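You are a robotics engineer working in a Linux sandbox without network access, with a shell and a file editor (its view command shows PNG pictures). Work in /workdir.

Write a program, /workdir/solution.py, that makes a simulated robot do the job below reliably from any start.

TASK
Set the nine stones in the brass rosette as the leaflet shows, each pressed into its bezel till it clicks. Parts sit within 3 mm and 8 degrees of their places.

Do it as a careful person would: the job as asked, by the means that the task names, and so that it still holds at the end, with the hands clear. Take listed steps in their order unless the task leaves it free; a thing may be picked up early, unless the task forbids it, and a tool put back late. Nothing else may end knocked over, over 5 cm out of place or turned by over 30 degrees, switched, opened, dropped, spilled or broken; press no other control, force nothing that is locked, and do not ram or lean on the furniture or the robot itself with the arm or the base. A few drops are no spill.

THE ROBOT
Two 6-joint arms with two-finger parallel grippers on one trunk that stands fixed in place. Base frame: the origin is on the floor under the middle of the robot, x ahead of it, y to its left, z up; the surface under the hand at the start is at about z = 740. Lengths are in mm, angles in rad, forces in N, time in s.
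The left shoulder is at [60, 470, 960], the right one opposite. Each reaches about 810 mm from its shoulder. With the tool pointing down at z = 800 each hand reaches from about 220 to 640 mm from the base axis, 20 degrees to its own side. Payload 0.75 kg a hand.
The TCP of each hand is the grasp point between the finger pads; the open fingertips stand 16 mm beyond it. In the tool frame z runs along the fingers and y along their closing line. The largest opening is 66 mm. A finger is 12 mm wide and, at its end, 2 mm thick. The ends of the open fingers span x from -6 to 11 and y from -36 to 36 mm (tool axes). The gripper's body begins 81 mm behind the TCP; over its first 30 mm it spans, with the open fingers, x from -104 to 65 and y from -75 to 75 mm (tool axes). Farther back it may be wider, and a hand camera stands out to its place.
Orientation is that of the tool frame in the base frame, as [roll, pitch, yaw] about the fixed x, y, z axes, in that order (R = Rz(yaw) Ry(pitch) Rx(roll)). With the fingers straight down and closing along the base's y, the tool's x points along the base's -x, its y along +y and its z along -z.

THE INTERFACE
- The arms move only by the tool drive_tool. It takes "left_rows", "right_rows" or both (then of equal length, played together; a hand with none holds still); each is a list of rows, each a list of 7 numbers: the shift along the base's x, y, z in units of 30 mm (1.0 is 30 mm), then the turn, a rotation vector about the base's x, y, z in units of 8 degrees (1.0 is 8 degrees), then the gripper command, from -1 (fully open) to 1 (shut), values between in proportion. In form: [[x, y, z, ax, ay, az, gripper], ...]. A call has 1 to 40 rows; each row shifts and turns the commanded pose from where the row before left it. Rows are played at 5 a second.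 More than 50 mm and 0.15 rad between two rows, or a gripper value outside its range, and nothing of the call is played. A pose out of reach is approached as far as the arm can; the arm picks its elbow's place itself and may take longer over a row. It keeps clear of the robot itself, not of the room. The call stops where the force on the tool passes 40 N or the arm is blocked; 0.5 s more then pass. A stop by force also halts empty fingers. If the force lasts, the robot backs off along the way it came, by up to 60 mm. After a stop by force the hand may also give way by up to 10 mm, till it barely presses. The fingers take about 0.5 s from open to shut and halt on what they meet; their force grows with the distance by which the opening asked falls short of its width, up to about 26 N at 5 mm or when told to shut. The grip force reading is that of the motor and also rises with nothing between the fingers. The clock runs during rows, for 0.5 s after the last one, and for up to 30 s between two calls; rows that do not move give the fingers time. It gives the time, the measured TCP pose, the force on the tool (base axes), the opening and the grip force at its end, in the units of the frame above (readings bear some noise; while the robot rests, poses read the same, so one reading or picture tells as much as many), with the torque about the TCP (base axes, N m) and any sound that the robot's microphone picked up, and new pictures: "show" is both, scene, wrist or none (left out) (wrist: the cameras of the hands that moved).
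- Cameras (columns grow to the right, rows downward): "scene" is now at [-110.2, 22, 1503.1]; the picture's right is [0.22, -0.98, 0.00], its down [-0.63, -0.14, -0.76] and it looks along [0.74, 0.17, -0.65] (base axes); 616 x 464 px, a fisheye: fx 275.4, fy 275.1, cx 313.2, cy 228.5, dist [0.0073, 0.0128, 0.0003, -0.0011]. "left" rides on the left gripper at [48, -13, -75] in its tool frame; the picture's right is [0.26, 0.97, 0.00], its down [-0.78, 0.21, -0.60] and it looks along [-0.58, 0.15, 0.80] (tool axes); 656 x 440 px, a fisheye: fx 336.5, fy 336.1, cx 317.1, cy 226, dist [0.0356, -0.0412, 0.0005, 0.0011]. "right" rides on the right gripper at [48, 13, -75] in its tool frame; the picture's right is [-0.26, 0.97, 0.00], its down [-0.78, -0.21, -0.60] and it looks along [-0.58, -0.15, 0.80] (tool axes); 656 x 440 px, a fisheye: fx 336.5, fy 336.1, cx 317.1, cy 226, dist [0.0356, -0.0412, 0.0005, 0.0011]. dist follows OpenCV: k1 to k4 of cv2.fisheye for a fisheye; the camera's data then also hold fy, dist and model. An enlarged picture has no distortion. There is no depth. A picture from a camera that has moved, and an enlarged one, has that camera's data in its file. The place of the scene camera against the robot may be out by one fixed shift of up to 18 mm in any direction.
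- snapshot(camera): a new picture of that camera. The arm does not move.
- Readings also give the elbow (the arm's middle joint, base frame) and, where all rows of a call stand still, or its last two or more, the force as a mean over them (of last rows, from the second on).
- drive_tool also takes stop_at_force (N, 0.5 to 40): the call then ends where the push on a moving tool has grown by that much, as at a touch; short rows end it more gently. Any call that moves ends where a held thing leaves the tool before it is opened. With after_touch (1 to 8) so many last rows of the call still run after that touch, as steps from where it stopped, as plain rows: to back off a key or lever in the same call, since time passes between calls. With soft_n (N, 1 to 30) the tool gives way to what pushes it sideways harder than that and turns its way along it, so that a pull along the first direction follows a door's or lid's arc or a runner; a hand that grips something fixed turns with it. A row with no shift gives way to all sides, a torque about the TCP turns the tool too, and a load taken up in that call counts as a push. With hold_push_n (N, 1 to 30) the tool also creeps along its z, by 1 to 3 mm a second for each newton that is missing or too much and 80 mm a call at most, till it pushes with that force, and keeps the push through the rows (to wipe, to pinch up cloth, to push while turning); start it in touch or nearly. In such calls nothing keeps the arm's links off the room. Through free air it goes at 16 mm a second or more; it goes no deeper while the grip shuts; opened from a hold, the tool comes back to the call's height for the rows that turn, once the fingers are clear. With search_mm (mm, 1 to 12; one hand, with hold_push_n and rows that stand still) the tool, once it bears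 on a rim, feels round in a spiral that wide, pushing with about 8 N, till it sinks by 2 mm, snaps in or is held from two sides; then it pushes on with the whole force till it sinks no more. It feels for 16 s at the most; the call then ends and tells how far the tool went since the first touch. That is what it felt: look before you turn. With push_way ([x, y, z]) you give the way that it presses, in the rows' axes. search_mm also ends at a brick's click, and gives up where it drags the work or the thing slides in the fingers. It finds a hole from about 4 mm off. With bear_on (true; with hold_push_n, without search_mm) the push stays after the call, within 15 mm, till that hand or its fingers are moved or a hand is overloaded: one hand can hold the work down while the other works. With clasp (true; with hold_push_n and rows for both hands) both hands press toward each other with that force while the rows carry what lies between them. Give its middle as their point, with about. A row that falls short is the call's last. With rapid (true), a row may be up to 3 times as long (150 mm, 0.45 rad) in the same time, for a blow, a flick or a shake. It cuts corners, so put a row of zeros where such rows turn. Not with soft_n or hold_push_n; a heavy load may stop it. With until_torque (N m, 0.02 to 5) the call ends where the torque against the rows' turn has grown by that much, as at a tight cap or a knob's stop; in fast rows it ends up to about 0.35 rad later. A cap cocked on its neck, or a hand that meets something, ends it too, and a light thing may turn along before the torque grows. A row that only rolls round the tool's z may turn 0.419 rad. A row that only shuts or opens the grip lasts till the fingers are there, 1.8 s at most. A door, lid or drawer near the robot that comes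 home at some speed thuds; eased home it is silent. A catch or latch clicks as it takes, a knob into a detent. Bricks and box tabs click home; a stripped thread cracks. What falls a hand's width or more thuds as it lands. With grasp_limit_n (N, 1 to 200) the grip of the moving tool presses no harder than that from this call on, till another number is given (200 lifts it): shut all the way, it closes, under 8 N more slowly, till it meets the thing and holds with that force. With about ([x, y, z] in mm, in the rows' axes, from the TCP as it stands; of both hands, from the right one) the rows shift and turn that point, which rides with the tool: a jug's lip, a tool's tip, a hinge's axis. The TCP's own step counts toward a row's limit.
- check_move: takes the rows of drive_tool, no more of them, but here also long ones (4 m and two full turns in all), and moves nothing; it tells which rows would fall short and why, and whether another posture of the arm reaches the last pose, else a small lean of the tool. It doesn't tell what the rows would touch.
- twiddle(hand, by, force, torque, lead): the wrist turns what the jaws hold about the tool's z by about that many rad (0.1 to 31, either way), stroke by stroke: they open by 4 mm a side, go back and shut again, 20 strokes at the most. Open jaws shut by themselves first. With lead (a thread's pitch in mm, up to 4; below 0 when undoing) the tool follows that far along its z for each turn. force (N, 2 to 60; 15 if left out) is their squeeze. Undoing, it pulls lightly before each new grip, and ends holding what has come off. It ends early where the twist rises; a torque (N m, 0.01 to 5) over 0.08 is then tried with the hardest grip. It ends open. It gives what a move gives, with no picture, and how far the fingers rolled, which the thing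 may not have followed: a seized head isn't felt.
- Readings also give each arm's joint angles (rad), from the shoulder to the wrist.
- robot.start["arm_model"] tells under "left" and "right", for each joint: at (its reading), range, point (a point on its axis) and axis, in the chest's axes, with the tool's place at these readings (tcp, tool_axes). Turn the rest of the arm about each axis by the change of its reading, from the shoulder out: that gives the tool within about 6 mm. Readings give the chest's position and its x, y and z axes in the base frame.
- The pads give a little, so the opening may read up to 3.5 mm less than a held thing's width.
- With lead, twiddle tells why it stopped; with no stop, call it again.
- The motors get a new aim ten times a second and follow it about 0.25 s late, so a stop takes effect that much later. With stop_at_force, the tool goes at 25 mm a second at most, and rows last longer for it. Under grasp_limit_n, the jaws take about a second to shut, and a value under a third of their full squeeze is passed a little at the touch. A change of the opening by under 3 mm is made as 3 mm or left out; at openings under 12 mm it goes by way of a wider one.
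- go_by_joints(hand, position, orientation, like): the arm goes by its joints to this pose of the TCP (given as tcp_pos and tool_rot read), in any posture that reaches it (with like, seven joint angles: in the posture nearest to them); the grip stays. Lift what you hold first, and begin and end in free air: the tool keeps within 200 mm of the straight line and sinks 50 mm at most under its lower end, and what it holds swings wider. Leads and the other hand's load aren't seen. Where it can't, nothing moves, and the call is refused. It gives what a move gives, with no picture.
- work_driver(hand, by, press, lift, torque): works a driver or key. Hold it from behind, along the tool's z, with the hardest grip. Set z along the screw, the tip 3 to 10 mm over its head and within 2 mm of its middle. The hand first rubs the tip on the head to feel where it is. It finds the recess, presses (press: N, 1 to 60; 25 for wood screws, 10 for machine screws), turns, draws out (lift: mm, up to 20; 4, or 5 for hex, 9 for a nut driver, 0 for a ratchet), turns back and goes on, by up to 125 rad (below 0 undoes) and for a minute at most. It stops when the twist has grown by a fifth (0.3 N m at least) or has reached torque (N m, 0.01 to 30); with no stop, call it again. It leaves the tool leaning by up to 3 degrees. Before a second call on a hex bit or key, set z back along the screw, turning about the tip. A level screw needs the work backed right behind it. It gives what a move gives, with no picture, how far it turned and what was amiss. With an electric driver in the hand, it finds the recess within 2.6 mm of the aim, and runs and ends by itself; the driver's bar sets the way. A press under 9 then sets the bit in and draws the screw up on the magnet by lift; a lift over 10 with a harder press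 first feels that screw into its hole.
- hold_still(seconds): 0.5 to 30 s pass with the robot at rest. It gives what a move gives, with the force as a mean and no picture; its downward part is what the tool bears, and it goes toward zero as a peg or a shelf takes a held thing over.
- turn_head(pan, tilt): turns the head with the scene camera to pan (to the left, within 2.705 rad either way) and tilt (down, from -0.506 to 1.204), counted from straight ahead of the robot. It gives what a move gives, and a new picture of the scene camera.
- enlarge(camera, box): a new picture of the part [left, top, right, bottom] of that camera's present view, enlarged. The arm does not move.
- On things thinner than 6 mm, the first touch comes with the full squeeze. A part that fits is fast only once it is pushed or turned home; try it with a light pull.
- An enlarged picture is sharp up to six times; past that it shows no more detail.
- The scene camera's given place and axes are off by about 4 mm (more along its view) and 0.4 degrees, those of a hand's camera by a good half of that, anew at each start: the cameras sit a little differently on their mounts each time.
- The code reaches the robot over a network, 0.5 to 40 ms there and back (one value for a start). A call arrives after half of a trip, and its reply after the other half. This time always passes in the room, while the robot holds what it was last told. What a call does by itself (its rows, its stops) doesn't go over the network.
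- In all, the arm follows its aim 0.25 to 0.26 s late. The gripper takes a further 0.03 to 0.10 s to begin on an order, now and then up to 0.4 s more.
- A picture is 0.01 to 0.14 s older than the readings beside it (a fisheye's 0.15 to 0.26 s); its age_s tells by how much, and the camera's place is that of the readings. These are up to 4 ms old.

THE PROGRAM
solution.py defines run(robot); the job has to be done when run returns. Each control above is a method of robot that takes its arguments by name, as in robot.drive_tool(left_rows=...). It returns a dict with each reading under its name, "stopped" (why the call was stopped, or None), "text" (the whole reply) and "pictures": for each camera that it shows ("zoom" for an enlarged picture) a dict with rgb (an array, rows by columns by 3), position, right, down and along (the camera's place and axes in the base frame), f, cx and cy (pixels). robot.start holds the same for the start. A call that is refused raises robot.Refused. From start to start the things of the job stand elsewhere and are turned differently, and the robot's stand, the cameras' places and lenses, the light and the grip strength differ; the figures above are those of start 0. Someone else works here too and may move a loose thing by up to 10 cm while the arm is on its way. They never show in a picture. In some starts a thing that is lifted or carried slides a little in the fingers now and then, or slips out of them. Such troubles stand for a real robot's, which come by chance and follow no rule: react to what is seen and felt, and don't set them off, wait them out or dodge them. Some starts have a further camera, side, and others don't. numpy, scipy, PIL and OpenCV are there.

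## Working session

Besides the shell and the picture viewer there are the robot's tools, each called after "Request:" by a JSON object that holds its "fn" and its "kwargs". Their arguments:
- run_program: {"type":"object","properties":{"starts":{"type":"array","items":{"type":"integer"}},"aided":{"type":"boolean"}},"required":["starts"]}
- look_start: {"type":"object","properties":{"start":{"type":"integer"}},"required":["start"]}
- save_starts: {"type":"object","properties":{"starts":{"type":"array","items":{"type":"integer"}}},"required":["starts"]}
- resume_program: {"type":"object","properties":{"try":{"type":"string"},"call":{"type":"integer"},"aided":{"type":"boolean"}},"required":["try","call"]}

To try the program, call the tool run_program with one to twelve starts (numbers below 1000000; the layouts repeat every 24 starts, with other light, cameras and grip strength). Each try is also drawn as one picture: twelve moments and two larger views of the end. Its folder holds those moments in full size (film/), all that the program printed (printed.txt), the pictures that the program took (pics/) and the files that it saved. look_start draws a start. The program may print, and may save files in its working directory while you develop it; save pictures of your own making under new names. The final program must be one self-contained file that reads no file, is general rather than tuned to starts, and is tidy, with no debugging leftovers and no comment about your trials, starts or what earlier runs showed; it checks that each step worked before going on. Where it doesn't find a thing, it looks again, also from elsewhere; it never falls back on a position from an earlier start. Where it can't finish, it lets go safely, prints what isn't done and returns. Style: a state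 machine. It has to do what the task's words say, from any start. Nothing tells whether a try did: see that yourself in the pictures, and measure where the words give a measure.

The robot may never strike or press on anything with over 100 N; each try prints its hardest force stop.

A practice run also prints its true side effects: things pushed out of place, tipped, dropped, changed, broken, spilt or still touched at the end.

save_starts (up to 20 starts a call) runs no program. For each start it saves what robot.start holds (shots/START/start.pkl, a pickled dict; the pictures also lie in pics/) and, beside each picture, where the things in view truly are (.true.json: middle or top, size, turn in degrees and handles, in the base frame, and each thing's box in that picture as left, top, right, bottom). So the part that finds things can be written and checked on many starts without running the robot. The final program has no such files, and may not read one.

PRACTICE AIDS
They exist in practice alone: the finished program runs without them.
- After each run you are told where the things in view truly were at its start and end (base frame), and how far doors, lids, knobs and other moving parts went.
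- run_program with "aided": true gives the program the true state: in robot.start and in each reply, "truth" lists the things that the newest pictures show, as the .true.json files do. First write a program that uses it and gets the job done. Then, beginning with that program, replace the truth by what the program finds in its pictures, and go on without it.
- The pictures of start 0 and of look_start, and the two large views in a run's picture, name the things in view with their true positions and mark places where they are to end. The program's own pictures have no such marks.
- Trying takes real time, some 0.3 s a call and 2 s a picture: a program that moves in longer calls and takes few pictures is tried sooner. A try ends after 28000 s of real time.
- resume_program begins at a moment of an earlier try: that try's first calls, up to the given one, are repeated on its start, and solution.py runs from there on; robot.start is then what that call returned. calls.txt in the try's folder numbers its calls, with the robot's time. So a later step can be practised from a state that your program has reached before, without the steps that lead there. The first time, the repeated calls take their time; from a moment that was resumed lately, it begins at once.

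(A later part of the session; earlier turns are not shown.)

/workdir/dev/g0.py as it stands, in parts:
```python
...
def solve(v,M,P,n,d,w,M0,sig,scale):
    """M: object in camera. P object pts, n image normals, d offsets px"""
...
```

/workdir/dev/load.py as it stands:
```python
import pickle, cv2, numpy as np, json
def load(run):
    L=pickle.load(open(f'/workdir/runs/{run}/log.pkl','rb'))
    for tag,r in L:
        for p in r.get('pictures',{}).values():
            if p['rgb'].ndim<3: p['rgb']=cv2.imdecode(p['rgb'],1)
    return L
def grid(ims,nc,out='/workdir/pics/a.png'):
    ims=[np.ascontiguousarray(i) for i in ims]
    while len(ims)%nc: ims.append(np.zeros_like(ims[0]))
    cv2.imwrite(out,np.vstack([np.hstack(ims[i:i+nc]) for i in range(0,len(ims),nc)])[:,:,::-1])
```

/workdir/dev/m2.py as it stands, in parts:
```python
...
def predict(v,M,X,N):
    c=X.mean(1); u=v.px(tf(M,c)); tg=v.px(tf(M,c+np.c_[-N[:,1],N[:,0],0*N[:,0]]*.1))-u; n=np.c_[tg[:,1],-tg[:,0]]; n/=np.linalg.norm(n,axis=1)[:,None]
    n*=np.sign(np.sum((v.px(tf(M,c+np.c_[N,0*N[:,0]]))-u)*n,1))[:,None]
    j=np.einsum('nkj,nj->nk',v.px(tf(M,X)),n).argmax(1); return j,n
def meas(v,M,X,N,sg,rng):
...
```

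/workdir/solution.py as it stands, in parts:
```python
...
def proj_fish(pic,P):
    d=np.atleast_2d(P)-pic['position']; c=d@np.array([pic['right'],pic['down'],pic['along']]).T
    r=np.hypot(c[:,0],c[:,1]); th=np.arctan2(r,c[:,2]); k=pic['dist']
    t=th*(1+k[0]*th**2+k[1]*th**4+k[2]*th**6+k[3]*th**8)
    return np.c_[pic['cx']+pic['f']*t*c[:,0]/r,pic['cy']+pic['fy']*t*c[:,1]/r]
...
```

View /workdir/pics/a.png

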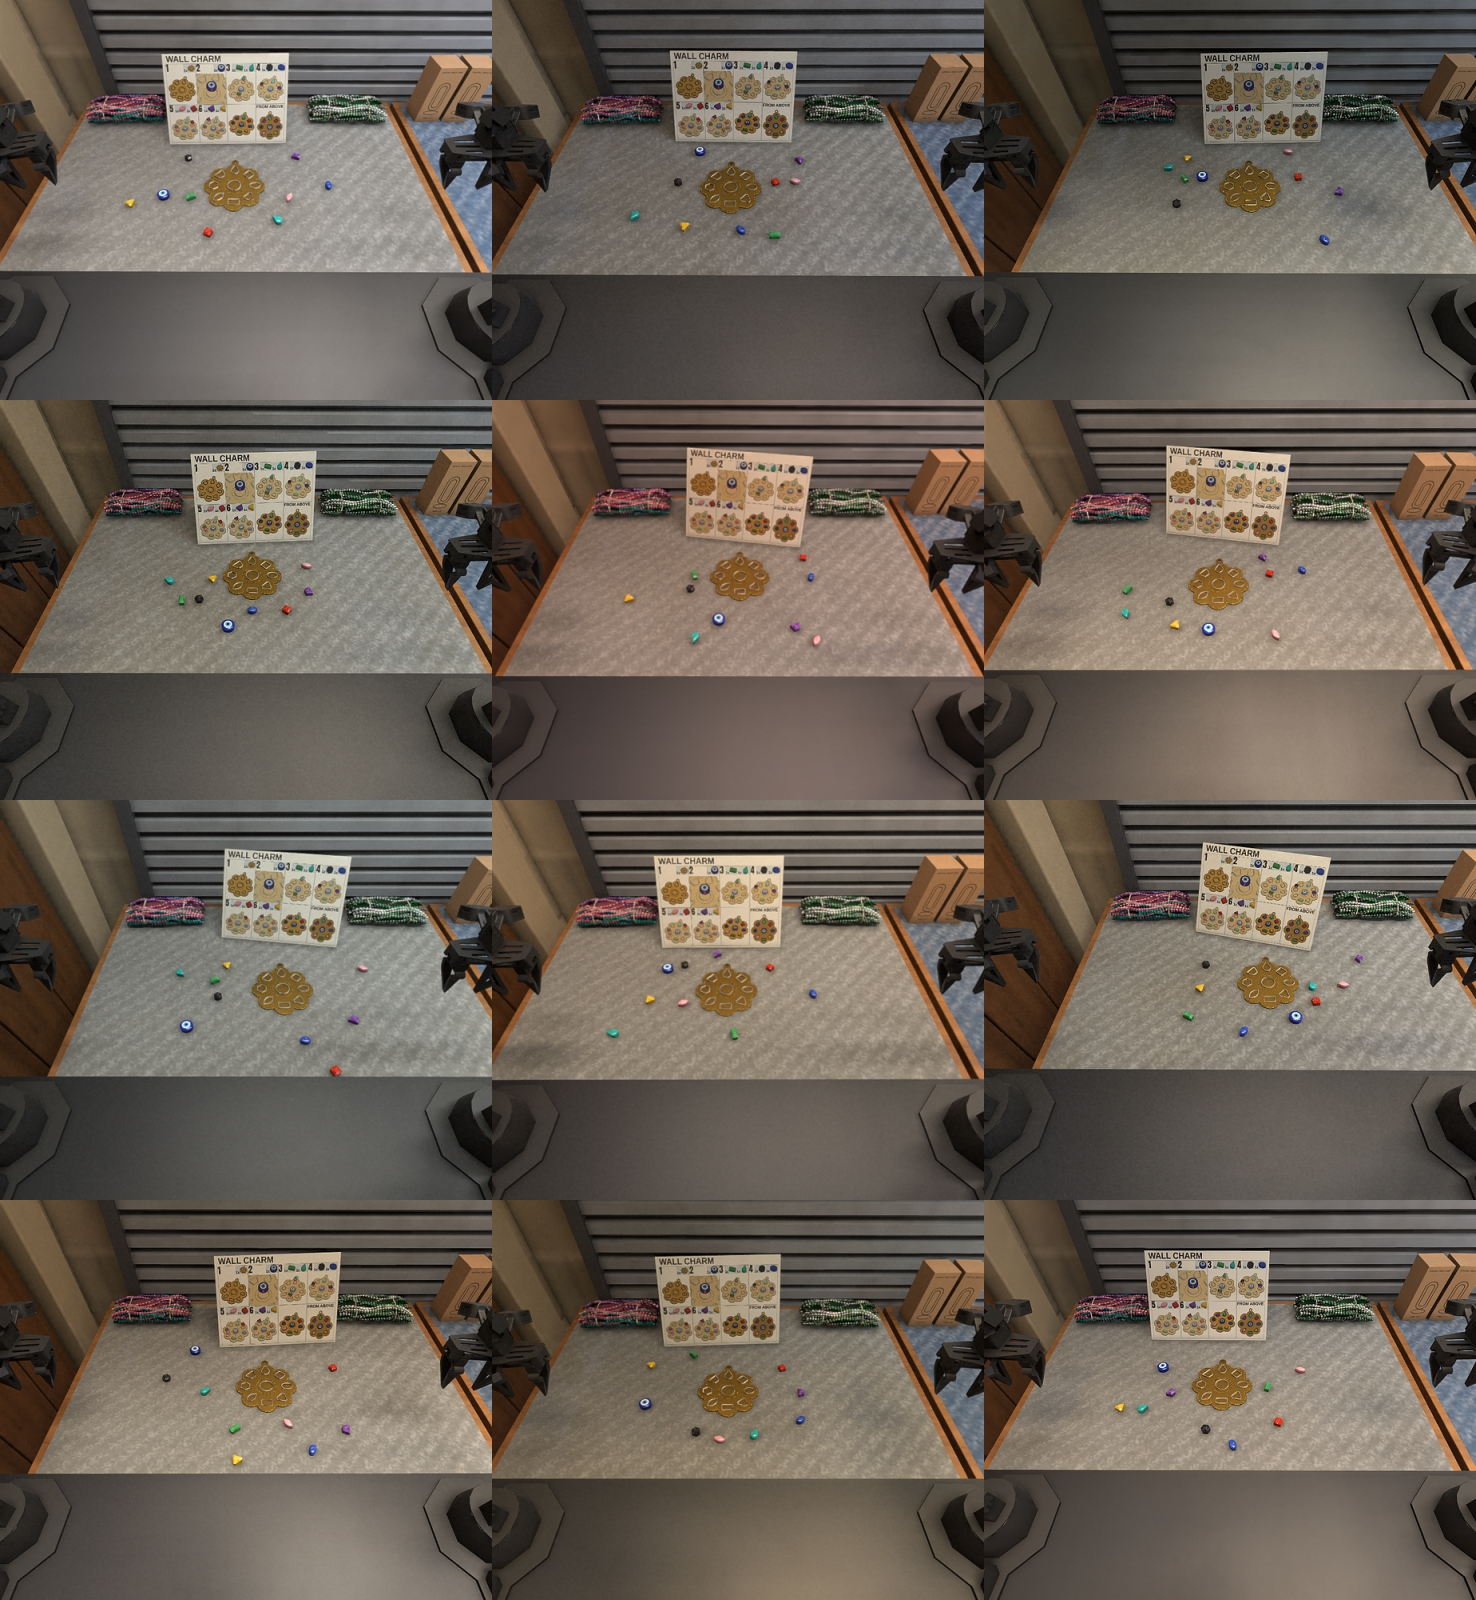

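```bash
cd /workdir; cat > dev/p1.py <<'E'
"""Sets the nine stones of the wall charm into its brass rosette, in the leaflet's order.

The rosette lies too far out for a hand to come straight down on every bezel.  So one arm slides
it closer, sets the stones and slides it back; the other arm passes over the stones on its side.
Things are located by fitting their edges to the pictures, and the same fits calibrate the arms.

Lengths are in mm, angles in rad, forces in N.  A frame is a 4 x 4 matrix.  The world is the base
frame as the scene camera sees it, with the table top at TABLE.
"""
from dataclasses import dataclass
from functools import cached_property

import cv2
import numpy as np
from scipy.optimize import least_squares
from scipy.spatial.transform import Rotation

DEG = np.pi / 180
TABLE = 740.0
UP = np.array([0.0, 0.0, 1.0])


# ---------------------------------------------------------------- geometry

def frame(position=(0, 0, 0), axes=np.eye(3)):
    result = np.eye(4)
    result[:3, :3], result[:3, 3] = axes, position
    return result


def invert(pose):
    return frame(-pose[:3, :3].T @ pose[:3, 3], pose[:3, :3].T)


def apply(pose, points):
    return np.asarray(points, float) @ pose[:3, :3].T + pose[:3, 3]


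def from_vector(vector):
    """The frame with this shift and rotation vector."""
    return frame(vector[:3], Rotation.from_rotvec(vector[3:]).as_matrix())


def to_vector(pose):
    return np.r_[pose[:3, 3], Rotation.from_matrix(pose[:3, :3]).as_rotvec()]


def about_z(angle):
    c, s = np.cos(angle), np.sin(angle)
    return np.array([[c, -s, 0], [s, c, 0], [0, 0, 1]])


def about_y(angle):
    c, s = np.cos(angle), np.sin(angle)
    return np.array([[c, 0, s], [0, 1, 0], [-s, 0, c]])


def turned(angle):
    return frame(axes=about_z(angle))


def on_table(spot, yaw=0.0):
    return frame([spot[0], spot[1], TABLE], about_z(yaw))


def raised(pose, height):
    return frame(pose[:3, 3] + height * UP, pose[:3, :3])


def yaw_of(pose):
    return np.arctan2(pose[1, 0] - pose[0, 1], pose[0, 0] + pose[1, 1])


def tilt_of(pose):
    return np.arccos(np.clip(pose[2, 2], -1, 1))


def wrap(angle, period=2 * np.pi):
    return (angle + period / 2) % period - period / 2


def length(vectors):
    return np.linalg.norm(vectors, axis=-1)


def with_z(points, z):
    points = np.asarray(points, float)
    return np.concatenate([points, np.broadcast_to(z, points.shape[:-1])[..., None]], -1)


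def off_segment(points, start, end):
    """Distances of points from the stretch between start and end."""
    way = end - start
    share = np.clip((points - start) @ way / max(way @ way, 1e-9), 0, 1)
    return length(points - start - share[..., None] * way)


def ellipse(a, b, corners, phase=0.0):
    angles = np.arange(corners) * 2 * np.pi / corners + phase
    return np.c_[a * np.cos(angles), b * np.sin(angles)]


def mirrored(*half):
    half = np.array(half, float)
    return np.r_[half, (half * [1, -1])[::-1][half[::-1, 1] != 0]]


def side_normals(polygon):
    sides = np.roll(polygon, -1, 0) - polygon
    return sides[:, ::-1] * [1, -1] / np.maximum(length(sides), 1e-9)[:, None]


def grown(polygon, margin):
    after = side_normals(polygon)
    before = np.roll(after, 1, 0)
    return polygon + margin * (after + before) / (1 + np.sum(after * before, 1))[:, None]


def divide(polygon, step):
    """Evenly spread places on a polygon: the side of each, and its share of that side."""
    sides = length(np.roll(polygon, -1, 0) - polygon)
    ends = np.cumsum(sides)
    along = np.arange(step / 2, ends[-1], step)
    side = np.searchsorted(ends, along)
    return side, (1 - (ends[side] - along) / sides[side])[:, None]


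def between(corners, side, share):
    return corners[side] * (1 - share) + np.roll(corners, -1, 0)[side] * share


# ---------------------------------------------------------------- the parts

GIRDLE, CROWN = 12.0, 17.0      # a stone's straight wall ends at GIRDLE, its top at CROWN
PLATE_TOP, RIM_TOP = 4.6, 10.0  # heights of the rosette's plate and of its bezels
SEAT_RING, LOBE = 66.0, 32.0
ROSETTE_RADIUS = SEAT_RING + LOBE


@dataclass(eq=False)
class Stone:
    """A stone's make.  Its frame lies in its bottom face, x pointing away from the rosette's middle."""
    name: str
    outline: np.ndarray
    domed: bool
    symmetry: int       # number of turns in which it fits its bezel
    bearing: float      # of its bezel from the rosette's loop, in degrees; None in the middle
    hue: float          # in degrees; None for black
    chroma: float
    grips: tuple        # closing directions that hold it well, in degrees

    @cached_property
    def seat(self):
        if self.bearing is None:
            return frame([0, 0, PLATE_TOP])
        return turned(self.bearing * DEG) @ frame([SEAT_RING, 0, PLATE_TOP])

    @cached_property
    def corners(self):
        rings = [(1, 0), (1, GIRDLE)]
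        if self.domed:
            rings += [(np.cos(a), GIRDLE + (CROWN - GIRDLE) * np.sin(a)) for a in np.array([22, 45, 68, 85]) * DEG]
        else:
            rings += [(0.61, CROWN)]
        return np.vstack([with_z(self.outline * scale, z) for scale, z in rings])

    @cached_property
    def radius(self):
        return length(self.outline).max()


STONES = (  # in the leaflet's order
    Stone("glass eye", ellipse(18.6, 18.6, 48), True, 48, None, -99, 0.62, tuple(range(0, 180, 5))),
    Stone("jade oblong", mirrored((8, 12.85), (6.83, 15), (-6.83, 15), (-8, 12.85)),
          False, 2, 180, 170, 0.46, (0, 90)),
    Stone("turquoise drop", mirrored((18.15, 1.27), (0.99, 10.39), (-3.55, 10.98), (-8.18, 9.62), (-11.63, 6.61),
                                     (-13.58, 2.31)), True, 1, 0, -150, 0.7, (90,)),
    Stone("onyx hexagon", ellipse(13.53, 13.53, 6, 30 * DEG), False, 6, 90, None, 0, (0, 60, 120)),
    Stone("lapis oval", ellipse(15, 10, 16), True, 2, 270, -106, 0.67, (90,)),
    Stone("rose quartz marquise", mirrored((17.5, 0), (11.7, 5), (5.84, 8), (0, 9), (-5.84, 8), (-11.7, 5), (-17.5, 0)),
          True, 2, 135, 16, 0.25, (90,)),
    Stone("carnelian square", mirrored((11, 9), (9, 11), (-9, 11), (-11, 9)), False, 4, 315, 39, 0.9, (0, 90)),
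    Stone("amethyst trapeze", mirrored((9, 12.9), (7.59, 14.54), (-9.66, 8.49), (-11.03, 6.96)),
          False, 1, 45, -54, 0.45, (0,)),
    Stone("citrine triangle", mirrored((14.46, 2.66), (-4.94, 13.88), (-9.5, 11.24)),
          False, 3, 225, 83, 0.64, (0, 60, 120)),
)
EYE = STONES[0]


def plate_outline():
    half = np.pi / 8
    notch = SEAT_RING * np.cos(half) + np.sqrt(LOBE ** 2 - (SEAT_RING * np.sin(half)) ** 2)
    span = np.arctan2(notch * np.sin(half), notch * np.cos(half) - SEAT_RING)
    angles = np.linspace(-span, span, 13)[:-1]
    lobe = np.c_[SEAT_RING + LOBE * np.cos(angles), LOBE * np.sin(angles)]
    return np.vstack([lobe @ about_z(2 * half * k)[:2, :2].T for k in range(8)])


PLATE = plate_outline()


def rosette_edges():
    """Places where brass meets something else, in the rosette's frame (x toward its loop).

    Each has the corners of its cross-section, its outward normal, the side that the brass is on,
    and the index of the stone that hides it when set (or -1).
    """
    sections, normals, sides, owners = [], [], [], []

    def add(polygon, step, section, outward, brass, owner):
        side, share = divide(polygon, step)
        points, normal = between(polygon, side, share), side_normals(polygon)[side]
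        keep = (points[:, 0] < 90) | (abs(points[:, 1]) > 13)
        points, normal = points[keep], normal[keep]
        sections.append(np.stack([with_z(points + normal * out, z) for out, z in section], 1))
        normals.append(with_z(normal * outward, 0))
        sides.append(np.full(len(points), brass))
        owners.append(np.full(len(points), owner))

    rim = [(-0.98, RIM_TOP - 1.9), (-0.38, RIM_TOP), (0.83, RIM_TOP), (1.09, RIM_TOP - 1.13)]
    for index, stone in enumerate(STONES):
        inner = ellipse(19.03, 19.03, 16) if stone is EYE else stone.outline
        line = apply(stone.seat, with_z(grown(inner, 1.7), 0))[:, :2]
        add(line, 2.0, rim, 1, 1, -1)
        add(line, 2.0, rim, -1, 1, index)
    add(PLATE, 3.0, [(0, PLATE_TOP), (0, 0.8)] * 2, 1, -1, -1)
    return [np.concatenate(part) for part in (sections, normals, sides, owners)]


EDGE_SECTIONS, EDGE_NORMALS, EDGE_BRASS, EDGE_OWNERS = rosette_edges()

E
cat > dev/p2.py <<'E'

# ---------------------------------------------------------------- vision

CHROMA_AXES = np.array([[1, -1, 0], [1, 1, -2]]) / np.sqrt([[2], [6]])


def ramp(values, low, high):
    return np.clip((values - low) / (high - low), 0, 1).astype(np.float32)


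def sample(image, pixels, outside=0):
    pixels = pixels.astype(np.float32)
    return cv2.remap(image, pixels[..., 0], pixels[..., 1], cv2.INTER_LINEAR,
                     borderMode=cv2.BORDER_CONSTANT, borderValue=outside)


def blur(image, sigma):
    return cv2.GaussianBlur(image, (0, 0), sigma)


def camera_of(picture):
    axes = np.array([picture["right"], picture["down"], picture["along"]]).T
    return frame(picture["position"], Rotation.from_matrix(axes).as_matrix())


class View:
    """An enlarged picture, with the place of its camera in the world."""

    def __init__(self, picture, camera):
        self.camera = camera
        self.focal = picture["f"]
        self.middle = np.array([picture["cx"], picture["cy"]])
        self.raw = blur(picture["rgb"].astype(np.float32), 0.7)
        some = self.raw[::4, ::4].reshape(-1, 3)
        grey = some[(length(np.log(some + 10) @ CHROMA_AXES.T) < 0.35) & (some.min(1) > 55) & (some.max(1) < 235)]
        white = np.median(grey, 0) if len(grey) > 300 else np.full(3, 128.0)
        self.rgb = self.raw * (white.mean() / white).astype(np.float32)
        logs = np.log(self.rgb + 10)
        self.chroma = logs @ CHROMA_AXES.T.astype(np.float32)
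        self.light = logs.mean(2) - np.float32(np.log(white.mean() + 10))

    @cached_property
    def brass(self):
        red, green, blue = self.rgb.transpose(2, 0, 1)
        yellow = (np.minimum(red, 1.3 * green) - blue) / (red + 12)
        return np.maximum(ramp(yellow, 0, 0.5), ramp(self.raw[..., :2].min(2), 225, 250))

    @cached_property
    def black(self):
        """Where the gripper is in the way."""
        dark = ((self.light < -0.6) & (self.brass < 0.4)).astype(np.uint8)
        return cv2.dilate(cv2.morphologyEx(dark, cv2.MORPH_OPEN, np.ones((9, 9))), np.ones((7, 7)))

    def likeness(self, stone):
        """How much each pixel has the stone's colour, from 0 to 1."""
        strength = length(self.chroma)
        if stone.hue is None:
            return ramp(self.light, -0.45, -0.85) * ramp(strength, 0.35, 0.2)
        hue = np.arctan2(self.chroma[..., 1], self.chroma[..., 0])
        return (ramp(abs(wrap(hue - stone.hue * DEG)), 36 * DEG, 18 * DEG)
                * ramp(strength, 0.25 * stone.chroma, 0.55 * stone.chroma))

    def pixels(self, pose, points):
        local = apply(invert(self.camera) @ pose, points)
        return self.middle + self.focal * local[..., :2] / np.maximum(local[..., 2:], 5)

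    def scale(self, pose):
        """Pixels to the mm at this frame."""
        return self.focal / max((invert(self.camera) @ pose)[2, 3], 20)

    def cover(self, solids, margin):
        """Mask of what these convex solids, given as (frame, corners), hide."""
        mask = np.zeros(self.light.shape, np.uint8)
        for pose, corners in solids:
            hull = cv2.convexHull(np.int32(self.pixels(pose, corners)))
            cv2.fillConvexPoly(mask, hull, 1)
            cv2.polylines(mask, [hull], True, 1, int(2 * margin * self.scale(pose)) + 1)
        return mask

    def map(self, image, pose, xs, ys, z):
        """The image as it lies on a plane of this frame; rows go with y, columns with x."""
        return sample(image, self.pixels(pose, with_z(np.stack(np.meshgrid(xs, ys), -1), z)))


@dataclass
class Fit:
    pose: np.ndarray
    share: float    # of the model's visible edges that the picture bears out
    count: int      # of those edges


def best_offsets(response, offsets):
    """Place and height of the peak in each row."""
    at = np.clip(response.argmax(1), 1, len(offsets) - 2)
    before, peak, after = (response[np.arange(len(at)), at + k] for k in (-1, 0, 1))
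    fine = np.clip(0.5 * (before - after) / np.minimum(before - 2 * peak + after, -1e-6), -1, 1)
    return offsets[at] + (offsets[1] - offsets[0]) * fine, peak


def search_lines(pixels, normals, reach):
    offsets = np.linspace(-reach, reach, 2 * int(min(2 * reach, 20)) + 1)
    return offsets, pixels[:, None] + normals[:, None] * offsets[:, None]


def fit_edges(view, pose, measure, reaches, prior, spread):
    """Moves a pose till the edges that `measure` finds within each reach (in pixels) lie on the model's.

    `spread` tells how far the result may be expected from `prior`, along and about that frame's axes.
    """
    stiffness = 1 / np.asarray(spread, float) ** 2
    for reach in reaches:
        points, normals, offsets, weights, visible = measure(pose, reach)
        goals = np.sum(view.pixels(pose, points) * normals, 1) + offsets
        tolerance = max(0.7, reach / 4)
        for loosen in (3, 1.5, 1, 1):
            to_camera = invert(view.camera) @ pose
            local = apply(to_camera, points)
            errors = np.sum(view.pixels(pose, points) * normals, 1) - goals
            pull = np.c_[normals, -np.sum(normals * local[:, :2], 1) / local[:, 2]] @ to_camera[:3, :3]
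            pull *= view.focal / np.maximum(local[:, 2:], 5)
            slopes = np.c_[pull, np.cross(points, pull)]
            trust = weights * visible / (1 + (errors / tolerance / loosen) ** 2) ** 2 / tolerance ** 2
            normal_matrix = slopes.T @ (slopes * trust[:, None]) + np.diag(stiffness)
            gradient = slopes.T @ (trust * errors) + stiffness * to_vector(invert(prior) @ pose)
            pose = pose @ from_vector(-np.linalg.solve(normal_matrix, gradient))
    count = int(np.sum(visible & (weights > 0.2) & (abs(errors) < 1.2)))
    return Fit(pose, count / max(visible.sum(), 1), count)


def outline_kernel(polygon, size, inner, outer):
    """Correlation kernel that answers to this polygon's boundary."""
    mask = np.zeros((size, size), np.uint8)
    cv2.fillPoly(mask, [np.int32((polygon + (size - 1) / 2) * 16)], 255, cv2.LINE_AA, 4)
    mask = mask.astype(np.float32) / 255
    return blur(mask, inner) - blur(mask, outer)


def best_match(image, kernel):
    """Height and place, from the image's middle, of the highest correlation."""
    scores = cv2.matchTemplate(image, kernel, cv2.TM_CCORR)
    _, peak, _, place = cv2.minMaxLoc(scores)
    return peak, np.array(place) - (np.array(scores.shape[::-1]) - 1) / 2


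def search_rosette(view, guess, shift, turn, heights=(0,)):
    """The rosette's rough pose by its scalloped outline, within `shift` and `turn` of the guess."""
    contrast = (2 * view.brass - 1) * (1 - view.black)
    grid = np.arange(-110 - shift, 110 + shift + 1.0, 2)
    maps = [view.map(contrast, guess, grid, grid, PLATE_TOP + height) for height in heights]
    found = []
    for angle in np.linspace(-turn, turn, 2 * int(turn / (2 * DEG)) + 1):
        kernel = outline_kernel(PLATE @ about_z(angle)[:2, :2].T / 2, 111, 0.7, 3.5)
        for image, height in zip(maps, heights):
            peak, place = best_match(image, kernel)
            found.append((peak, guess @ frame([*2 * place, height], about_z(angle))))
    return max(found, key=lambda match: match[0])[1]


def fit_rosette(view, guess, spread, reach, filled=(), solids=()):
    """Fits the rosette's rims and outline.  `filled` bezels hold their stones; `solids` may hide parts."""
    wanted = ~np.isin(EDGE_OWNERS, [STONES.index(stone) for stone in filled])
    sections, outward, brass_side = EDGE_SECTIONS[wanted], EDGE_NORMALS[wanted], EDGE_BRASS[wanted]
    middles = sections.mean(1)

    def measure(pose, reach):
        hidden = view.black | view.cover([*solids, *((pose @ stone.seat, stone.corners) for stone in filled)], 0.4)
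        here = view.pixels(pose, middles)
        tangents = view.pixels(pose, middles + 0.1 * np.cross(UP, outward)) - here
        normals = tangents[:, ::-1] * [-1, 1] / np.maximum(length(tangents), 1e-9)[:, None]
        normals *= np.sign(np.sum((view.pixels(pose, middles + outward) - here) * normals, 1))[:, None]
        outermost = np.einsum("nkj,nj->nk", view.pixels(pose, sections), normals).argmax(1)
        points = sections[np.arange(len(sections)), outermost]
        pixels = view.pixels(pose, points)
        offsets, lines = search_lines(pixels, normals, reach)
        step = normals[:, None] * max(1, reach / 8)
        response = (sample(view.brass, lines + step) - sample(view.brass, lines - step)) * brass_side[:, None]
        found, strength = best_offsets(response * (sample(hidden, lines, 1) == 0), offsets)
        return points, normals, found, ramp(strength, 0.12, 0.45), sample(hidden, pixels[None], 1)[0] == 0

    reaches = [max(reach * view.scale(guess) * 0.65 ** k, 2.5) for k in range(7)]
    return fit_edges(view, guess, measure, reaches, guess, spread)


def silhouette(view, pose, corners):
    """Points on the outline of a convex solid, with their outward normals in the picture."""
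    pixels = view.pixels(pose, corners)
    hull = cv2.convexHull(pixels.astype(np.float32), returnPoints=False)[:, 0]
    side, share = divide(pixels[hull], max(1.5, 0.5 * view.scale(pose)))
    return between(corners[hull], side, share), side_normals(pixels[hull])[side]


def colour_steps(view, pose, points, normals, reach):
    """Offset and strength of the sharpest change of colour across each point."""
    offsets, lines = search_lines(view.pixels(pose, points), normals, reach)
    step = normals[:, None] * max(1, reach / 8)
    outer, inner = sample(view.raw, lines + step), sample(view.raw, lines - step)
    response = length(outer - inner) / (length(outer + inner) + 60)
    found, strength = best_offsets(response * np.exp(-0.5 * (offsets / reach) ** 2), offsets)
    return found, ramp(strength, 0.01, 0.07)


def within(view, pixels):
    return np.all((pixels > 4) & (pixels < np.array(view.light.shape[::-1]) - 5), 1)


def fit_stone(view, stone, guess, spread, reach, hidden=None):
    """Fits a stone's outline, and the girdle of a cut one, starting within `reach` mm of it."""
    side, share = divide(stone.outline, 0.7)
    girdle, facing = with_z(between(stone.outline, side, share), GIRDLE), side_normals(stone.outline)[side]

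    def measure(pose, reach):
        points, normals = silhouette(view, pose, stone.corners)
        if not stone.domed:
            toward = (invert(pose) @ view.camera)[:3, 3] - girdle
            near = np.sum(toward[:, :2] * facing, 1) > 0.2 * length(toward)
            along = with_z(facing[near][:, ::-1] * [-1, 1], 0)
            tangents = view.pixels(pose, girdle[near] + 0.1 * along) - view.pixels(pose, girdle[near])
            points = np.r_[points, girdle[near]]
            normals = np.r_[normals, tangents[:, ::-1] * [-1, 1] / length(tangents)[:, None]]
        pixels = view.pixels(pose, points)
        visible = within(view, pixels)
        if hidden is not None:
            visible &= sample(hidden, pixels[None], 1)[0] == 0
        return (points, normals, *colour_steps(view, pose, points, normals, reach), visible)

    reaches = [max(reach * view.scale(guess) * 0.7 ** k, 2.5) for k in range(6)]
    return fit_edges(view, guess, measure, reaches, guess, spread)


def search_stone(view, stone, guess, shift, spread, turn=np.pi, hidden=None):
    """Finds a stone within `shift` mm and `turn` of the guess: first by its colour, then by its edges."""
    cell = 0.7 * view.scale(guess)
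    likeness = view.likeness(stone)
    if hidden is not None:
        likeness = np.where(hidden > 0, np.float32(0.3), likeness)
    likeness = blur(likeness, 0.4 * cell)
    middle = view.pixels(guess, 8 * UP)
    half = int((stone.radius + 14) / 0.7)
    grid = np.arange(-half - int(shift / 0.7), half + int(shift / 0.7) + 1) * cell
    patch = sample(likeness, middle + np.stack(np.meshgrid(grid, grid), -1))
    turn = min(turn, np.pi / stone.symmetry)
    angles = np.linspace(-turn, turn, 2 * int(turn / (5 * DEG)) + 1) if turn > 5 * DEG else np.zeros(1)
    matches = []
    for angle in angles:
        hull = cv2.convexHull(np.float32(view.pixels(guess @ turned(angle), stone.corners)))[:, 0]
        matches.append(best_match(patch, outline_kernel((hull - middle) / cell, 2 * half + 1, 0.8, 3.0)))
    peaks = np.array([peak for peak, _ in matches])
    fits = []
    for _ in range(3):
        if peaks.max() <= 0:
            break
        best = peaks.argmax()
        peaks[abs(wrap(angles - angles[best], 2 * np.pi / stone.symmetry)) < 17 * DEG] = 0
        ray = view.camera[:3, :3] @ np.r_[(middle + matches[best][1] * cell - view.middle) / view.focal, 1]
        eye = apply(invert(guess), view.camera[:3, 3])
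        way = guess[:3, :3].T @ ray
        spot = (eye + way * (8 - eye[2]) / way[2])[:2]
        fit = fit_stone(view, stone, guess @ frame([*spot, 0], about_z(angles[best])), spread, 2.5, hidden)
        inside = view.cover([(fit.pose, stone.corners)], 0) > 0
        if inside.any() and likeness[inside].mean() > 0.3:
            fits.append(fit)
    return max(fits, key=lambda fit: fit.share, default=Fit(guess, 0.0, 0))

E
cat > dev/mk.sh <<'E'
#!/bin/bash
cd /workdir; cat dev/p[0-9].py > dev/core.py
if [ "$1" == "final" ]; then cp dev/core.py solution.py; else cat dev/core.py dev/hook.py $1 > solution.py; fi
E
chmod +x dev/mk.sh; touch dev/hook.py; dev/mk.sh
cat > dev/t1.py <<'E'
import sys,time; sys.path.insert(0,'dev')
from load import *; from core import *
np.set_printoptions(precision=1,suppress=True,linewidth=160)
def st(n): return [s for s in STONES if n.split()[-2] in s.name or n.split()[-1] in s.name][0]
def tpose(t,s): return on_table(t['centre'],(t['yaw']+90+(s.bearing or 0))*DEG)
def draw(v,pose,s,size=220,half=26):
    c=v.pixels(pose,8*UP); k=size/(2*half*v.scale(pose))
    im=cv2.warpAffine(v.raw,np.array([[k,0,size/2-k*c[0]],[0,k,size/2-k*c[1]]]),(size,size)); im=(255*(im/255)**.7).astype('u1')
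    for q in (v.pixels(pose,silhouette(v,pose,s.corners)[0][::4])-c)*k+size/2: cv2.circle(im,tuple(np.int32(q*16)),14,(255,255,255),-1,cv2.LINE_AA,4)
    return im
if __name__=='__main__':
  L=load('005_start0'); T={t['name']:t for t in L[0][1]['truth']}; ims=[]
  for tag,r in L:
    if '_name' not in r: continue
    t=[t for n,t in T.items() if r['_name'] in n][0]; s=st(t['name']); p=r['pictures']['zoom']; v=View(p,camera_of(p)); W=tpose(t,s)
    t0=time.time(); f=search_stone(v,s,W@turned(1.0),20,[20,20,8,.04,.04,1])
    print(s.name.ljust(22),'%.2f'%f.share,f.count,f.pose[:3,3]-W[:3,3],'%.1f %.1f'%(wrap(yaw_of(f.pose)-yaw_of(W),2*np.pi/s.symmetry)/DEG,tilt_of(f.pose)/DEG),'%.2fs'%(time.time()-t0)); ims.append(draw(v,f.pose,s))
  grid(ims,6)
E
python3 dev/t1.py
```

```text
citrine triangle       0.97 238 [ -9.3 -10.1  -1.2] -7.4 3.8 0.10s
citrine triangle       0.98 226 [-3.3  8.9 -4.8] -5.6 5.3 0.09s
glass eye              0.94 250 [-9.4 -8.4 -0.2] -3.5 4.7 0.04s
glass eye              0.99 270 [-2.7  8.2 -6.8] -1.7 5.4 0.03s
jade oblong            0.97 251 [-7.6 -7.8  0.5] -7.0 4.5 0.10s
jade oblong            1.00 252 [-1.5  7.8 -9.5] -4.9 5.7 0.10s
carnelian square       0.96 219 [-9.1 -7.6  2.2] -7.1 3.4 0.08s
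carnelian square       1.00 193 [8.4 2.4 2. ] -4.6 4.3 0.08s
onyx hexagon           0.45 106 [-1.3 -7.6 -5.2] -10.0 7.4 0.07s
onyx hexagon           0.92 198 [2.9 5.  2. ] -2.5 6.3 0.06s
lapis oval             0.83 154 [ 3.4 -4.7  4.4] 1.6 0.4 0.09s
lapis oval             0.90 170 [-0.5  1.6  1.4] 1.2 2.7 0.10s
turquoise drop         0.95 183 [-0.7 -7.2  4.1] -1.4 0.3 0.17s
turquoise drop         0.98 197 [-2.9 -1.2  4. ] 0.8 2.9 0.16s
rose quartz marquise   1.00 191 [ 0.7 -5.8  5.5] 0.2 0.8 0.11s
rose quartz marquise   0.98 175 [-1.5  3.2  6.9] 1.5 2.5 0.10s
amethyst trapeze       0.75 181 [-0.3 -4.8  5.4] 0.6 2.7 0.16s
amethyst trapeze       1.00 236 [ 0.9 -0.2  5.8] 1.8 1.4 0.16s
```

View /workdir/pics/a.png

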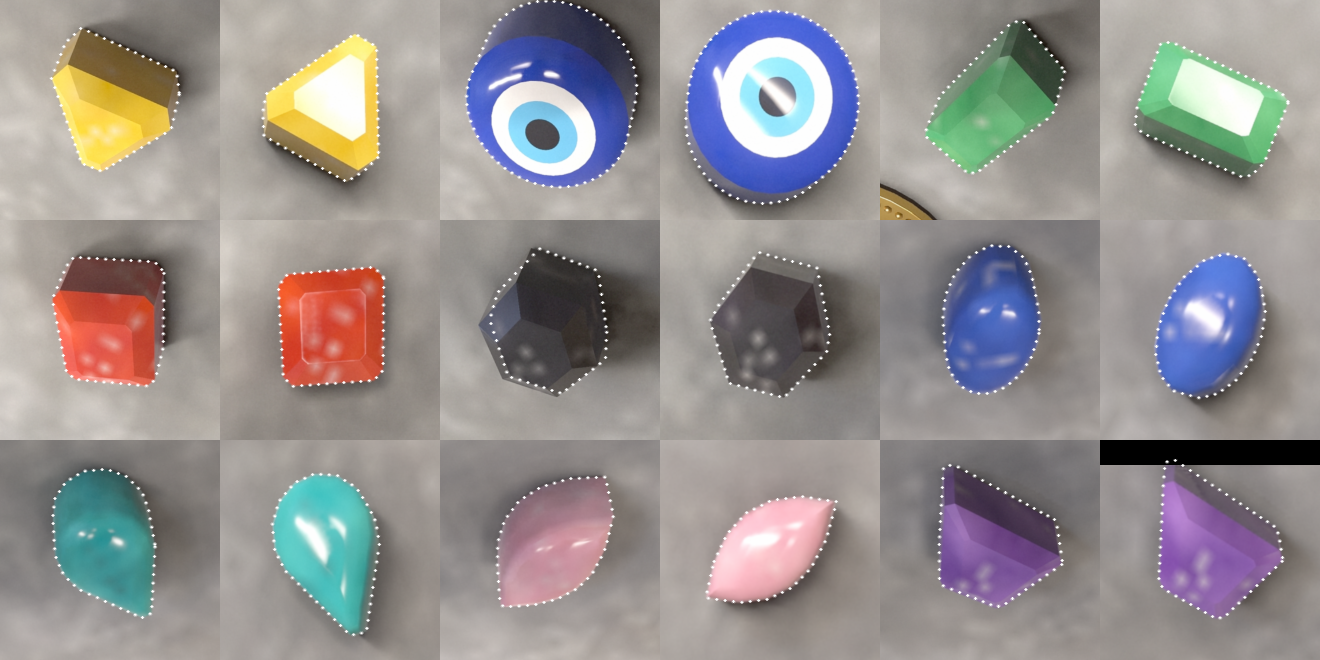

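```bash
cd /workdir; python3 - <<'E'
s=open('dev/p2.py').read()
s=s.replace('''    def likeness(self, stone):''','''    @cached_property
    def ridges(self):
        """Sharp edges, as vectors at twice the angle of their normals."""
        across, down = (cv2.Sobel(self.raw, cv2.CV_32F, *order) / 8 for order in ((1, 0), (0, 1)))
        doubled = np.stack([np.sum(across ** 2 - down ** 2, 2), np.sum(2 * across * down, 2)], -1)
        size = length(doubled) + 1e-6
        contrast = np.sqrt(size) / (length(self.raw) + 30)
        return doubled * (ramp(contrast - blur(contrast, 3), 0.002, 0.015) / size)[..., None]

    def likeness(self, stone):''')
a=s.index('def fit_stone'); 
s=s[:a]+'''def stone_edges(view, stone, pose):
    """A stone's outline and, if it is a cut one, the near side of its girdle."""
    points, normals = silhouette(view, pose, stone.corners)
    if stone.domed:
        return points, normals
    side, share = divide(stone.outline, 0.7)
    girdle, facing = with_z(between(stone.outline, side, share), GIRDLE), side_normals(stone.outline)[side]
    toward = (invert(pose) @ view.camera)[:3, 3] - girdle
    near = np.sum(toward[:, :2] * facing, 1) > 0.2 * length(toward)
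    girdle, along = girdle[near], with_z(facing[near][:, ::-1] * [-1, 1], 0)
    tangents = view.pixels(pose, girdle + 0.1 * along) - view.pixels(pose, girdle)
    return np.r_[points, girdle], np.r_[normals, tangents[:, ::-1] * [-1, 1] / length(tangents)[:, None]]


def fit_stone(view, stone, guess, spread, reach, hidden=None):
    """Fits a stone's edges, starting within `reach` mm of them."""
    def measure(pose, reach):
        points, normals = stone_edges(view, stone, pose)
        pixels = view.pixels(pose, points)
        visible = within(view, pixels)
        if hidden is not None:
            visible &= sample(hidden, pixels[None], 1)[0] == 0
        return (points, normals, *colour_steps(view, pose, points, normals, reach), visible)

    reaches = [max(reach * view.scale(guess) * 0.7 ** k, 2.5) for k in range(6)]
    return fit_edges(view, guess, measure, reaches, guess, spread)


def stone_kernel(view, stone, pose, middle, cell, half):
    """Correlation kernel for a stone's colour and for the ridges of its edges."""
    hull = cv2.convexHull(np.float32(view.pixels(pose, stone.corners)))[:, 0]
    points, normals = stone_edges(view, stone, pose)
    places = np.clip(np.rint((view.pixels(pose, points) - middle) / cell).astype(int) + half, 0, 2 * half)
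    ridges = np.zeros((2 * half + 1, 2 * half + 1, 2), np.float32)
    ridges[places[:, 1], places[:, 0]] = np.c_[normals[:, 0] ** 2 - normals[:, 1] ** 2, 2 * normals.prod(1)]
    return np.dstack([outline_kernel((hull - middle) / cell, 2 * half + 1, 0.8, 3.0), 2.5 * blur(ridges, 1.0)])


def search_stone(view, stone, guess, shift, spread, turn=np.pi, hidden=None):
    """Finds a stone within `shift` mm and `turn` of the guess."""
    grain = 0.7
    cell = grain * view.scale(guess)
    likeness = view.likeness(stone)
    layers = blur(np.dstack([likeness, view.ridges * np.float32(cell / 3)]), 0.5 * cell)
    middle = view.pixels(guess, 8 * UP)
    half = int((stone.radius + 14) / grain)
    grid = np.arange(-half - int(shift / grain), half + int(shift / grain) + 1) * cell
    patch = sample(layers, middle + np.stack(np.meshgrid(grid, grid), -1))
    turn = min(turn, np.pi / stone.symmetry)
    angles = np.linspace(-turn, turn, 2 * int(turn / (5 * DEG)) + 1) if turn > 5 * DEG else np.zeros(1)
    matches = [best_match(patch, stone_kernel(view, stone, guess @ turned(angle), middle, cell, half))
               for angle in angles]
    peaks = np.array([peak for peak, _ in matches])
    eye = apply(invert(guess), view.camera[:3, 3])
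    fits = []
    for _ in range(3):
        best = peaks.argmax()
        if peaks[best] <= 0:
            break
        peaks[abs(wrap(angles - angles[best], 2 * np.pi / stone.symmetry)) < 17 * DEG] = 0
        ray = guess[:3, :3].T @ view.ray(middle + matches[best][1] * cell)
        spot = (eye + ray * (8 - eye[2]) / ray[2])[:2]
        fit = fit_stone(view, stone, guess @ frame([*spot, 0], about_z(angles[best])), spread, 2.0, hidden)
        inside = view.cover([(fit.pose, stone.corners)], 0) > 0
        if inside.any() and likeness[inside].mean() > 0.25:
            fits.append(fit)
    return max(fits, key=lambda fit: fit.share, default=Fit(guess, 0.0, 0))

'''
s=s.replace('''    def scale(self, pose):''','''    def ray(self, pixel):
        return self.camera[:3, :3] @ np.r_[(pixel - self.middle) / self.focal, 1]

    def scale(self, pose):''')
open('dev/p2.py','w').write(s)
E
dev/mk.sh; python3 dev/t1.py | grep -E "onyx|lapis|ameth"
cat > dev/t2.py <<'E'
from t1 import *
L=load('006_start6'); W=on_table([510,-110]); rs=np.random.RandomState(0); out=[]
for tag,r in L:
    if tag.startswith('zoom') and 'scene' not in tag:
        p=r['pictures']['zoom']; v=View(p,camera_of(p)); fs=[]; t0=time.time()
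        for k in range(3):
            G=W@from_vector(rs.randn(6)*[8,8,8,.04,.04,.04]*(k>0))
            g=search_rosette(v,G,36,14*DEG,(-24,-12,0,12,24)); f=fit_rosette(v,g,[20,20,20,.1,.1,.1],5); fs.append(f)
        print(tag,['%.2f %d'%(f.share,f.count) for f in fs],['%.2f'%length(f.pose[:3,3]-fs[0].pose[:3,3]) for f in fs[1:]],'%.2fs'%((time.time()-t0)/3))
E
python3 dev/t2.py
```

```text
onyx hexagon           0.79 184 [-4.4 -6.8 -0.5] -5.1 6.3 0.11s
onyx hexagon           0.93 200 [2.9 5.  2. ] -2.5 6.3 0.12s
lapis oval             0.85 159 [ 3.4 -4.7  4.4] 1.6 0.5 0.18s
lapis oval             0.93 174 [-0.5  1.6  1.4] 1.2 2.7 0.20s
amethyst trapeze       0.78 189 [-0.3 -4.8  5.4] 0.6 2.7 0.39s
amethyst trapeze       1.00 235 [ 0.8 -0.3  6.1] 1.6 1.2 0.35s
zoom right ['0.81 471', '0.81 471', '0.81 472'] ['0.00', '0.00'] 0.11s
zoom right ['0.89 639', '0.89 639', '0.89 639'] ['0.00', '0.00'] 0.11s
zoom right ['0.89 896', '0.89 896', '0.89 896'] ['0.00', '0.00'] 0.11s
zoom right ['0.91 885', '0.91 886', '0.91 885'] ['0.00', '0.00'] 0.11s
zoom right ['0.78 508', '0.78 509', '0.78 507'] ['0.00', '0.00'] 0.12s
zoom right ['0.95 890', '0.95 890', '0.95 891'] ['0.00', '0.00'] 0.12s
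zoom right ['0.82 736', '0.82 735', '0.82 735'] ['0.00', '0.00'] 0.11s
zoom right ['0.92 809', '0.92 807', '0.92 808'] ['0.00', '0.00'] 0.11s
zoom right ['0.96 952', '0.96 953', '0.96 952'] ['0.00', '0.00'] 0.10s
zoom right ['0.95 909', '0.95 909', '0.95 909'] ['0.00', '0.00'] 0.11s
zoom right ['0.92 798', '0.92 796', '0.92 798'] ['0.00', '0.00'] 0.10s
zoom right ['0.92 836', '0.92 836', '0.92 835'] ['0.00', '0.00'] 0.11s
zoom right ['0.91 769', '0.91 770', '0.91 770'] ['0.00', '0.01'] 0.10s
zoom right ['0.91 834', '0.91 834', '0.91 834'] ['0.00', '0.00'] 0.11s
zoom right ['0.87 616', '0.87 616', '0.87 615'] ['0.00', '0.00'] 0.10s
zoom right ['0.96 822', '0.96 822', '0.96 823'] ['0.01', '0.00'] 0.11s
zoom right ['0.90 898', '0.91 903', '0.91 903'] ['0.01', '0.02'] 0.11s
zoom right ['0.90 883', '0.90 881', '0.90 881'] ['0.00', '0.01'] 0.10s
zoom right ['0.89 698', '0.15 145', '0.89 699'] ['19.78', '0.00'] 0.11s
zoom right ['0.79 756', '0.79 758', '0.79 753'] ['0.01', '0.00'] 0.11s
zoom right ['0.80 771', '0.80 768', '0.80 769'] ['0.00', '0.00'] 0.11s
zoom right ['0.84 558', '0.21 115', '0.84 559'] ['19.45', '0.00'] 0.11s
zoom right ['0.89 710', '0.89 710', '0.89 709'] ['0.00', '0.00'] 0.11s
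zoom right ['0.65 688', '0.66 690', '0.66 689'] ['0.00', '0.00'] 0.11s
zoom right ['0.65 448', '0.65 447', '0.65 447'] ['0.00', '0.00'] 0.11s
zoom right ['0.73 629', '0.73 630', '0.74 633'] ['0.01', '0.01'] 0.11s
zoom left ['0.88 721', '0.88 719', '0.88 720'] ['0.00', '0.00'] 0.11s
zoom left ['0.84 707', '0.84 707', '0.84 707'] ['0.00', '0.00'] 0.11s
zoom left ['0.89 822', '0.88 819', '0.89 822'] ['0.00', '0.00'] 0.11s
zoom left ['0.80 588', '0.80 586', '0.79 585'] ['0.00', '0.00'] 0.11s
zoom left ['0.91 894', '0.91 895', '0.91 895'] ['0.00', '0.00'] 0.11s
zoom left ['0.89 845', '0.90 848', '0.89 845'] ['0.00', '0.00'] 0.11s
```

```bash
cd /workdir; cat >> dev/p2.py <<'E'

def find_leaflet(view, behind):
    """The frame at the middle of the leaflet's foot, a long step from table to paper; x points behind it."""
    xs, ys = np.arange(-100, 200.0, 3), np.arange(-420, 420.0, 6)
    found = []
    for angle in np.arange(-30, 31, 2) * DEG:
        origin = on_table(behind, angle)
        light = view.map(view.light, origin, xs, ys, 0)
        step = np.clip(np.roll(light, -2, 1) - np.roll(light, 2, 1), -0.2, 0.2)
        step = cv2.blur(step, (1, int(LEAFLET_WIDTH / 6)))[:, 3:-3] - 2e-4 * xs[3:-3]
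        row, column = np.unravel_index(step.argmax(), step.shape)
        found.append((step[row, column], origin @ frame([xs[3 + column], ys[row], 0])))
    return max(found, key=lambda match: match[0])[1]


def find_blobs(view, stone, xs, ys, allowed):
    """Spots on the table that have this stone's colour and size, the likeliest first."""
    cell = xs[1] - xs[0]
    likeness = view.map(blur(view.likeness(stone), 0.7), on_table((0, 0)), xs, ys, 9) * allowed
    size = np.sqrt(cv2.contourArea(np.float32(stone.outline)) / np.pi) / cell
    score = blur(likeness, 0.7 * size) - 2 * cv2.blur(likeness, (int(7 * size) | 1,) * 2)
    spots = []
    while len(spots) < 3 and score.max() > 0.1:
        row, column = np.unravel_index(score.argmax(), score.shape)
        spots.append(np.array([xs[column], ys[row]]))
        cv2.circle(score, (int(column), int(row)), int(28 / cell), 0, -1)
    return spots

E
sed -i 's/^ROSETTE_RADIUS = SEAT_RING + LOBE/ROSETTE_RADIUS = SEAT_RING + LOBE\nLEAFLET_WIDTH = 420.0/' dev/p1.py; dev/mk.sh
cat > dev/t3.py <<'E'
from t1 import *
ims=[]; oims=[]
for s in range(12):
    L=load(f'008_start{s}'); T=L[1+2][1]['truth']; Z=[r for t,r in L if t=='zoom scene']
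    p=Z[0]['pictures']['zoom']; cam=camera_of(p); v=View(p,cam); t0=time.time()
    g=search_rosette(v,on_table((480,0)),350,22.5*DEG)
    pz=[r for r in Z if 'rosette' in r.get('_name','')][0]['pictures']['zoom']; vz=View(pz,cam)
    g=search_rosette(vz,g,16,6*DEG,(-20,-10,0,10,20))
    F=[fit_rosette(vz,g@turned(k*45*DEG),[20,20,20,.01,.01,.1],4) for k in range(8)]; f=max(F,key=lambda f:f.share)
    fix=on_table(f.pose[:2,3],yaw_of(f.pose))@invert(f.pose); cam=fix@cam; ros=fix@f.pose
    tr=np.array([t for t in T if 'rosette' in t['name']][0]['centre'][:2])-[10,0]; off=ros[:2,3]-tr
    v=View(p,cam); lf=find_leaflet(v,ros[:2,3]+[200,0])
    print(s,np.round(sorted(f.share for f in F)[-2:],2)*100,'dz %.1f tilt %.2f yaw %.2f'%(f.pose[2,3]-740,tilt_of(f.pose)/DEG,yaw_of(ros)/DEG),off,'leaf',lf[:2,3]-ros[:2,3],round(yaw_of(lf)/DEG),'%.1fs'%(time.time()-t0))
    xs=np.arange(190,780.,2); ys=np.arange(-520,520.,2); P=with_z(np.stack(np.meshgrid(xs,ys),-1),740.)
    al=(apply(invert(lf),P)[...,0]<0)|(abs(apply(invert(lf),P)[...,1])>330)
    o=[]
    for t in T:
        if 'rosette' in t['name']: continue
        k=st(t['name']); a=al&(length(P[...,:2]-ros[:2,3])>100)
        if k is not EYE: a&=length(P[...,:2]-eye)>26 if 0 else True
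        b=find_blobs(v,k,xs,ys,a); e=[length(q-off-t['centre'][:2]) for q in b]
        o.append(k.name.split()[-1][:4]+':'+','.join('%.0f'%x for x in e))
        for r in Z:
            if r.get('_name')==t['name']:
                w=View(r['pictures']['zoom'],cam); ff=search_stone(w,k,on_table(b[int(np.argmin(e))]),10,[20,20,1,.02,.02,1]); W=tpose(t,k)
                o[-1]+='[%.2f %.0f %.0f]'%(ff.share,length(ff.pose[:2,3]-off-W[:2,3]),wrap(yaw_of(ff.pose)-yaw_of(W),2*np.pi/k.symmetry)/DEG); ims.append(draw(w,ff.pose,k,130))
    print('    ',' '.join(o))
    im=v.raw.astype('u1'); q=v.pixels(lf,[[0,-210,0],[0,210,0]]); cv2.line(im,tuple(np.int32(q[0])),tuple(np.int32(q[1])),(255,0,0),1); oims.append(im[100:260,160:450])
grid(ims,12); grid(oims,4,'/workdir/pics/b.png')
E
python3 dev/t3.py
```

```text
Traceback (most recent call last):
  File "/workdir/dev/t3.py", line 7, in <module>
    pz=[r for r in Z if 'rosette' in r.get('_name','')][0]['pictures']['zoom']; vz=View(pz,cam)
       ~~~~~~~~~~~~~~~~~~~~~~~~~~~~~~~~~~~~~~~~~~~~~~~~^^^
IndexError: list index out of range
```

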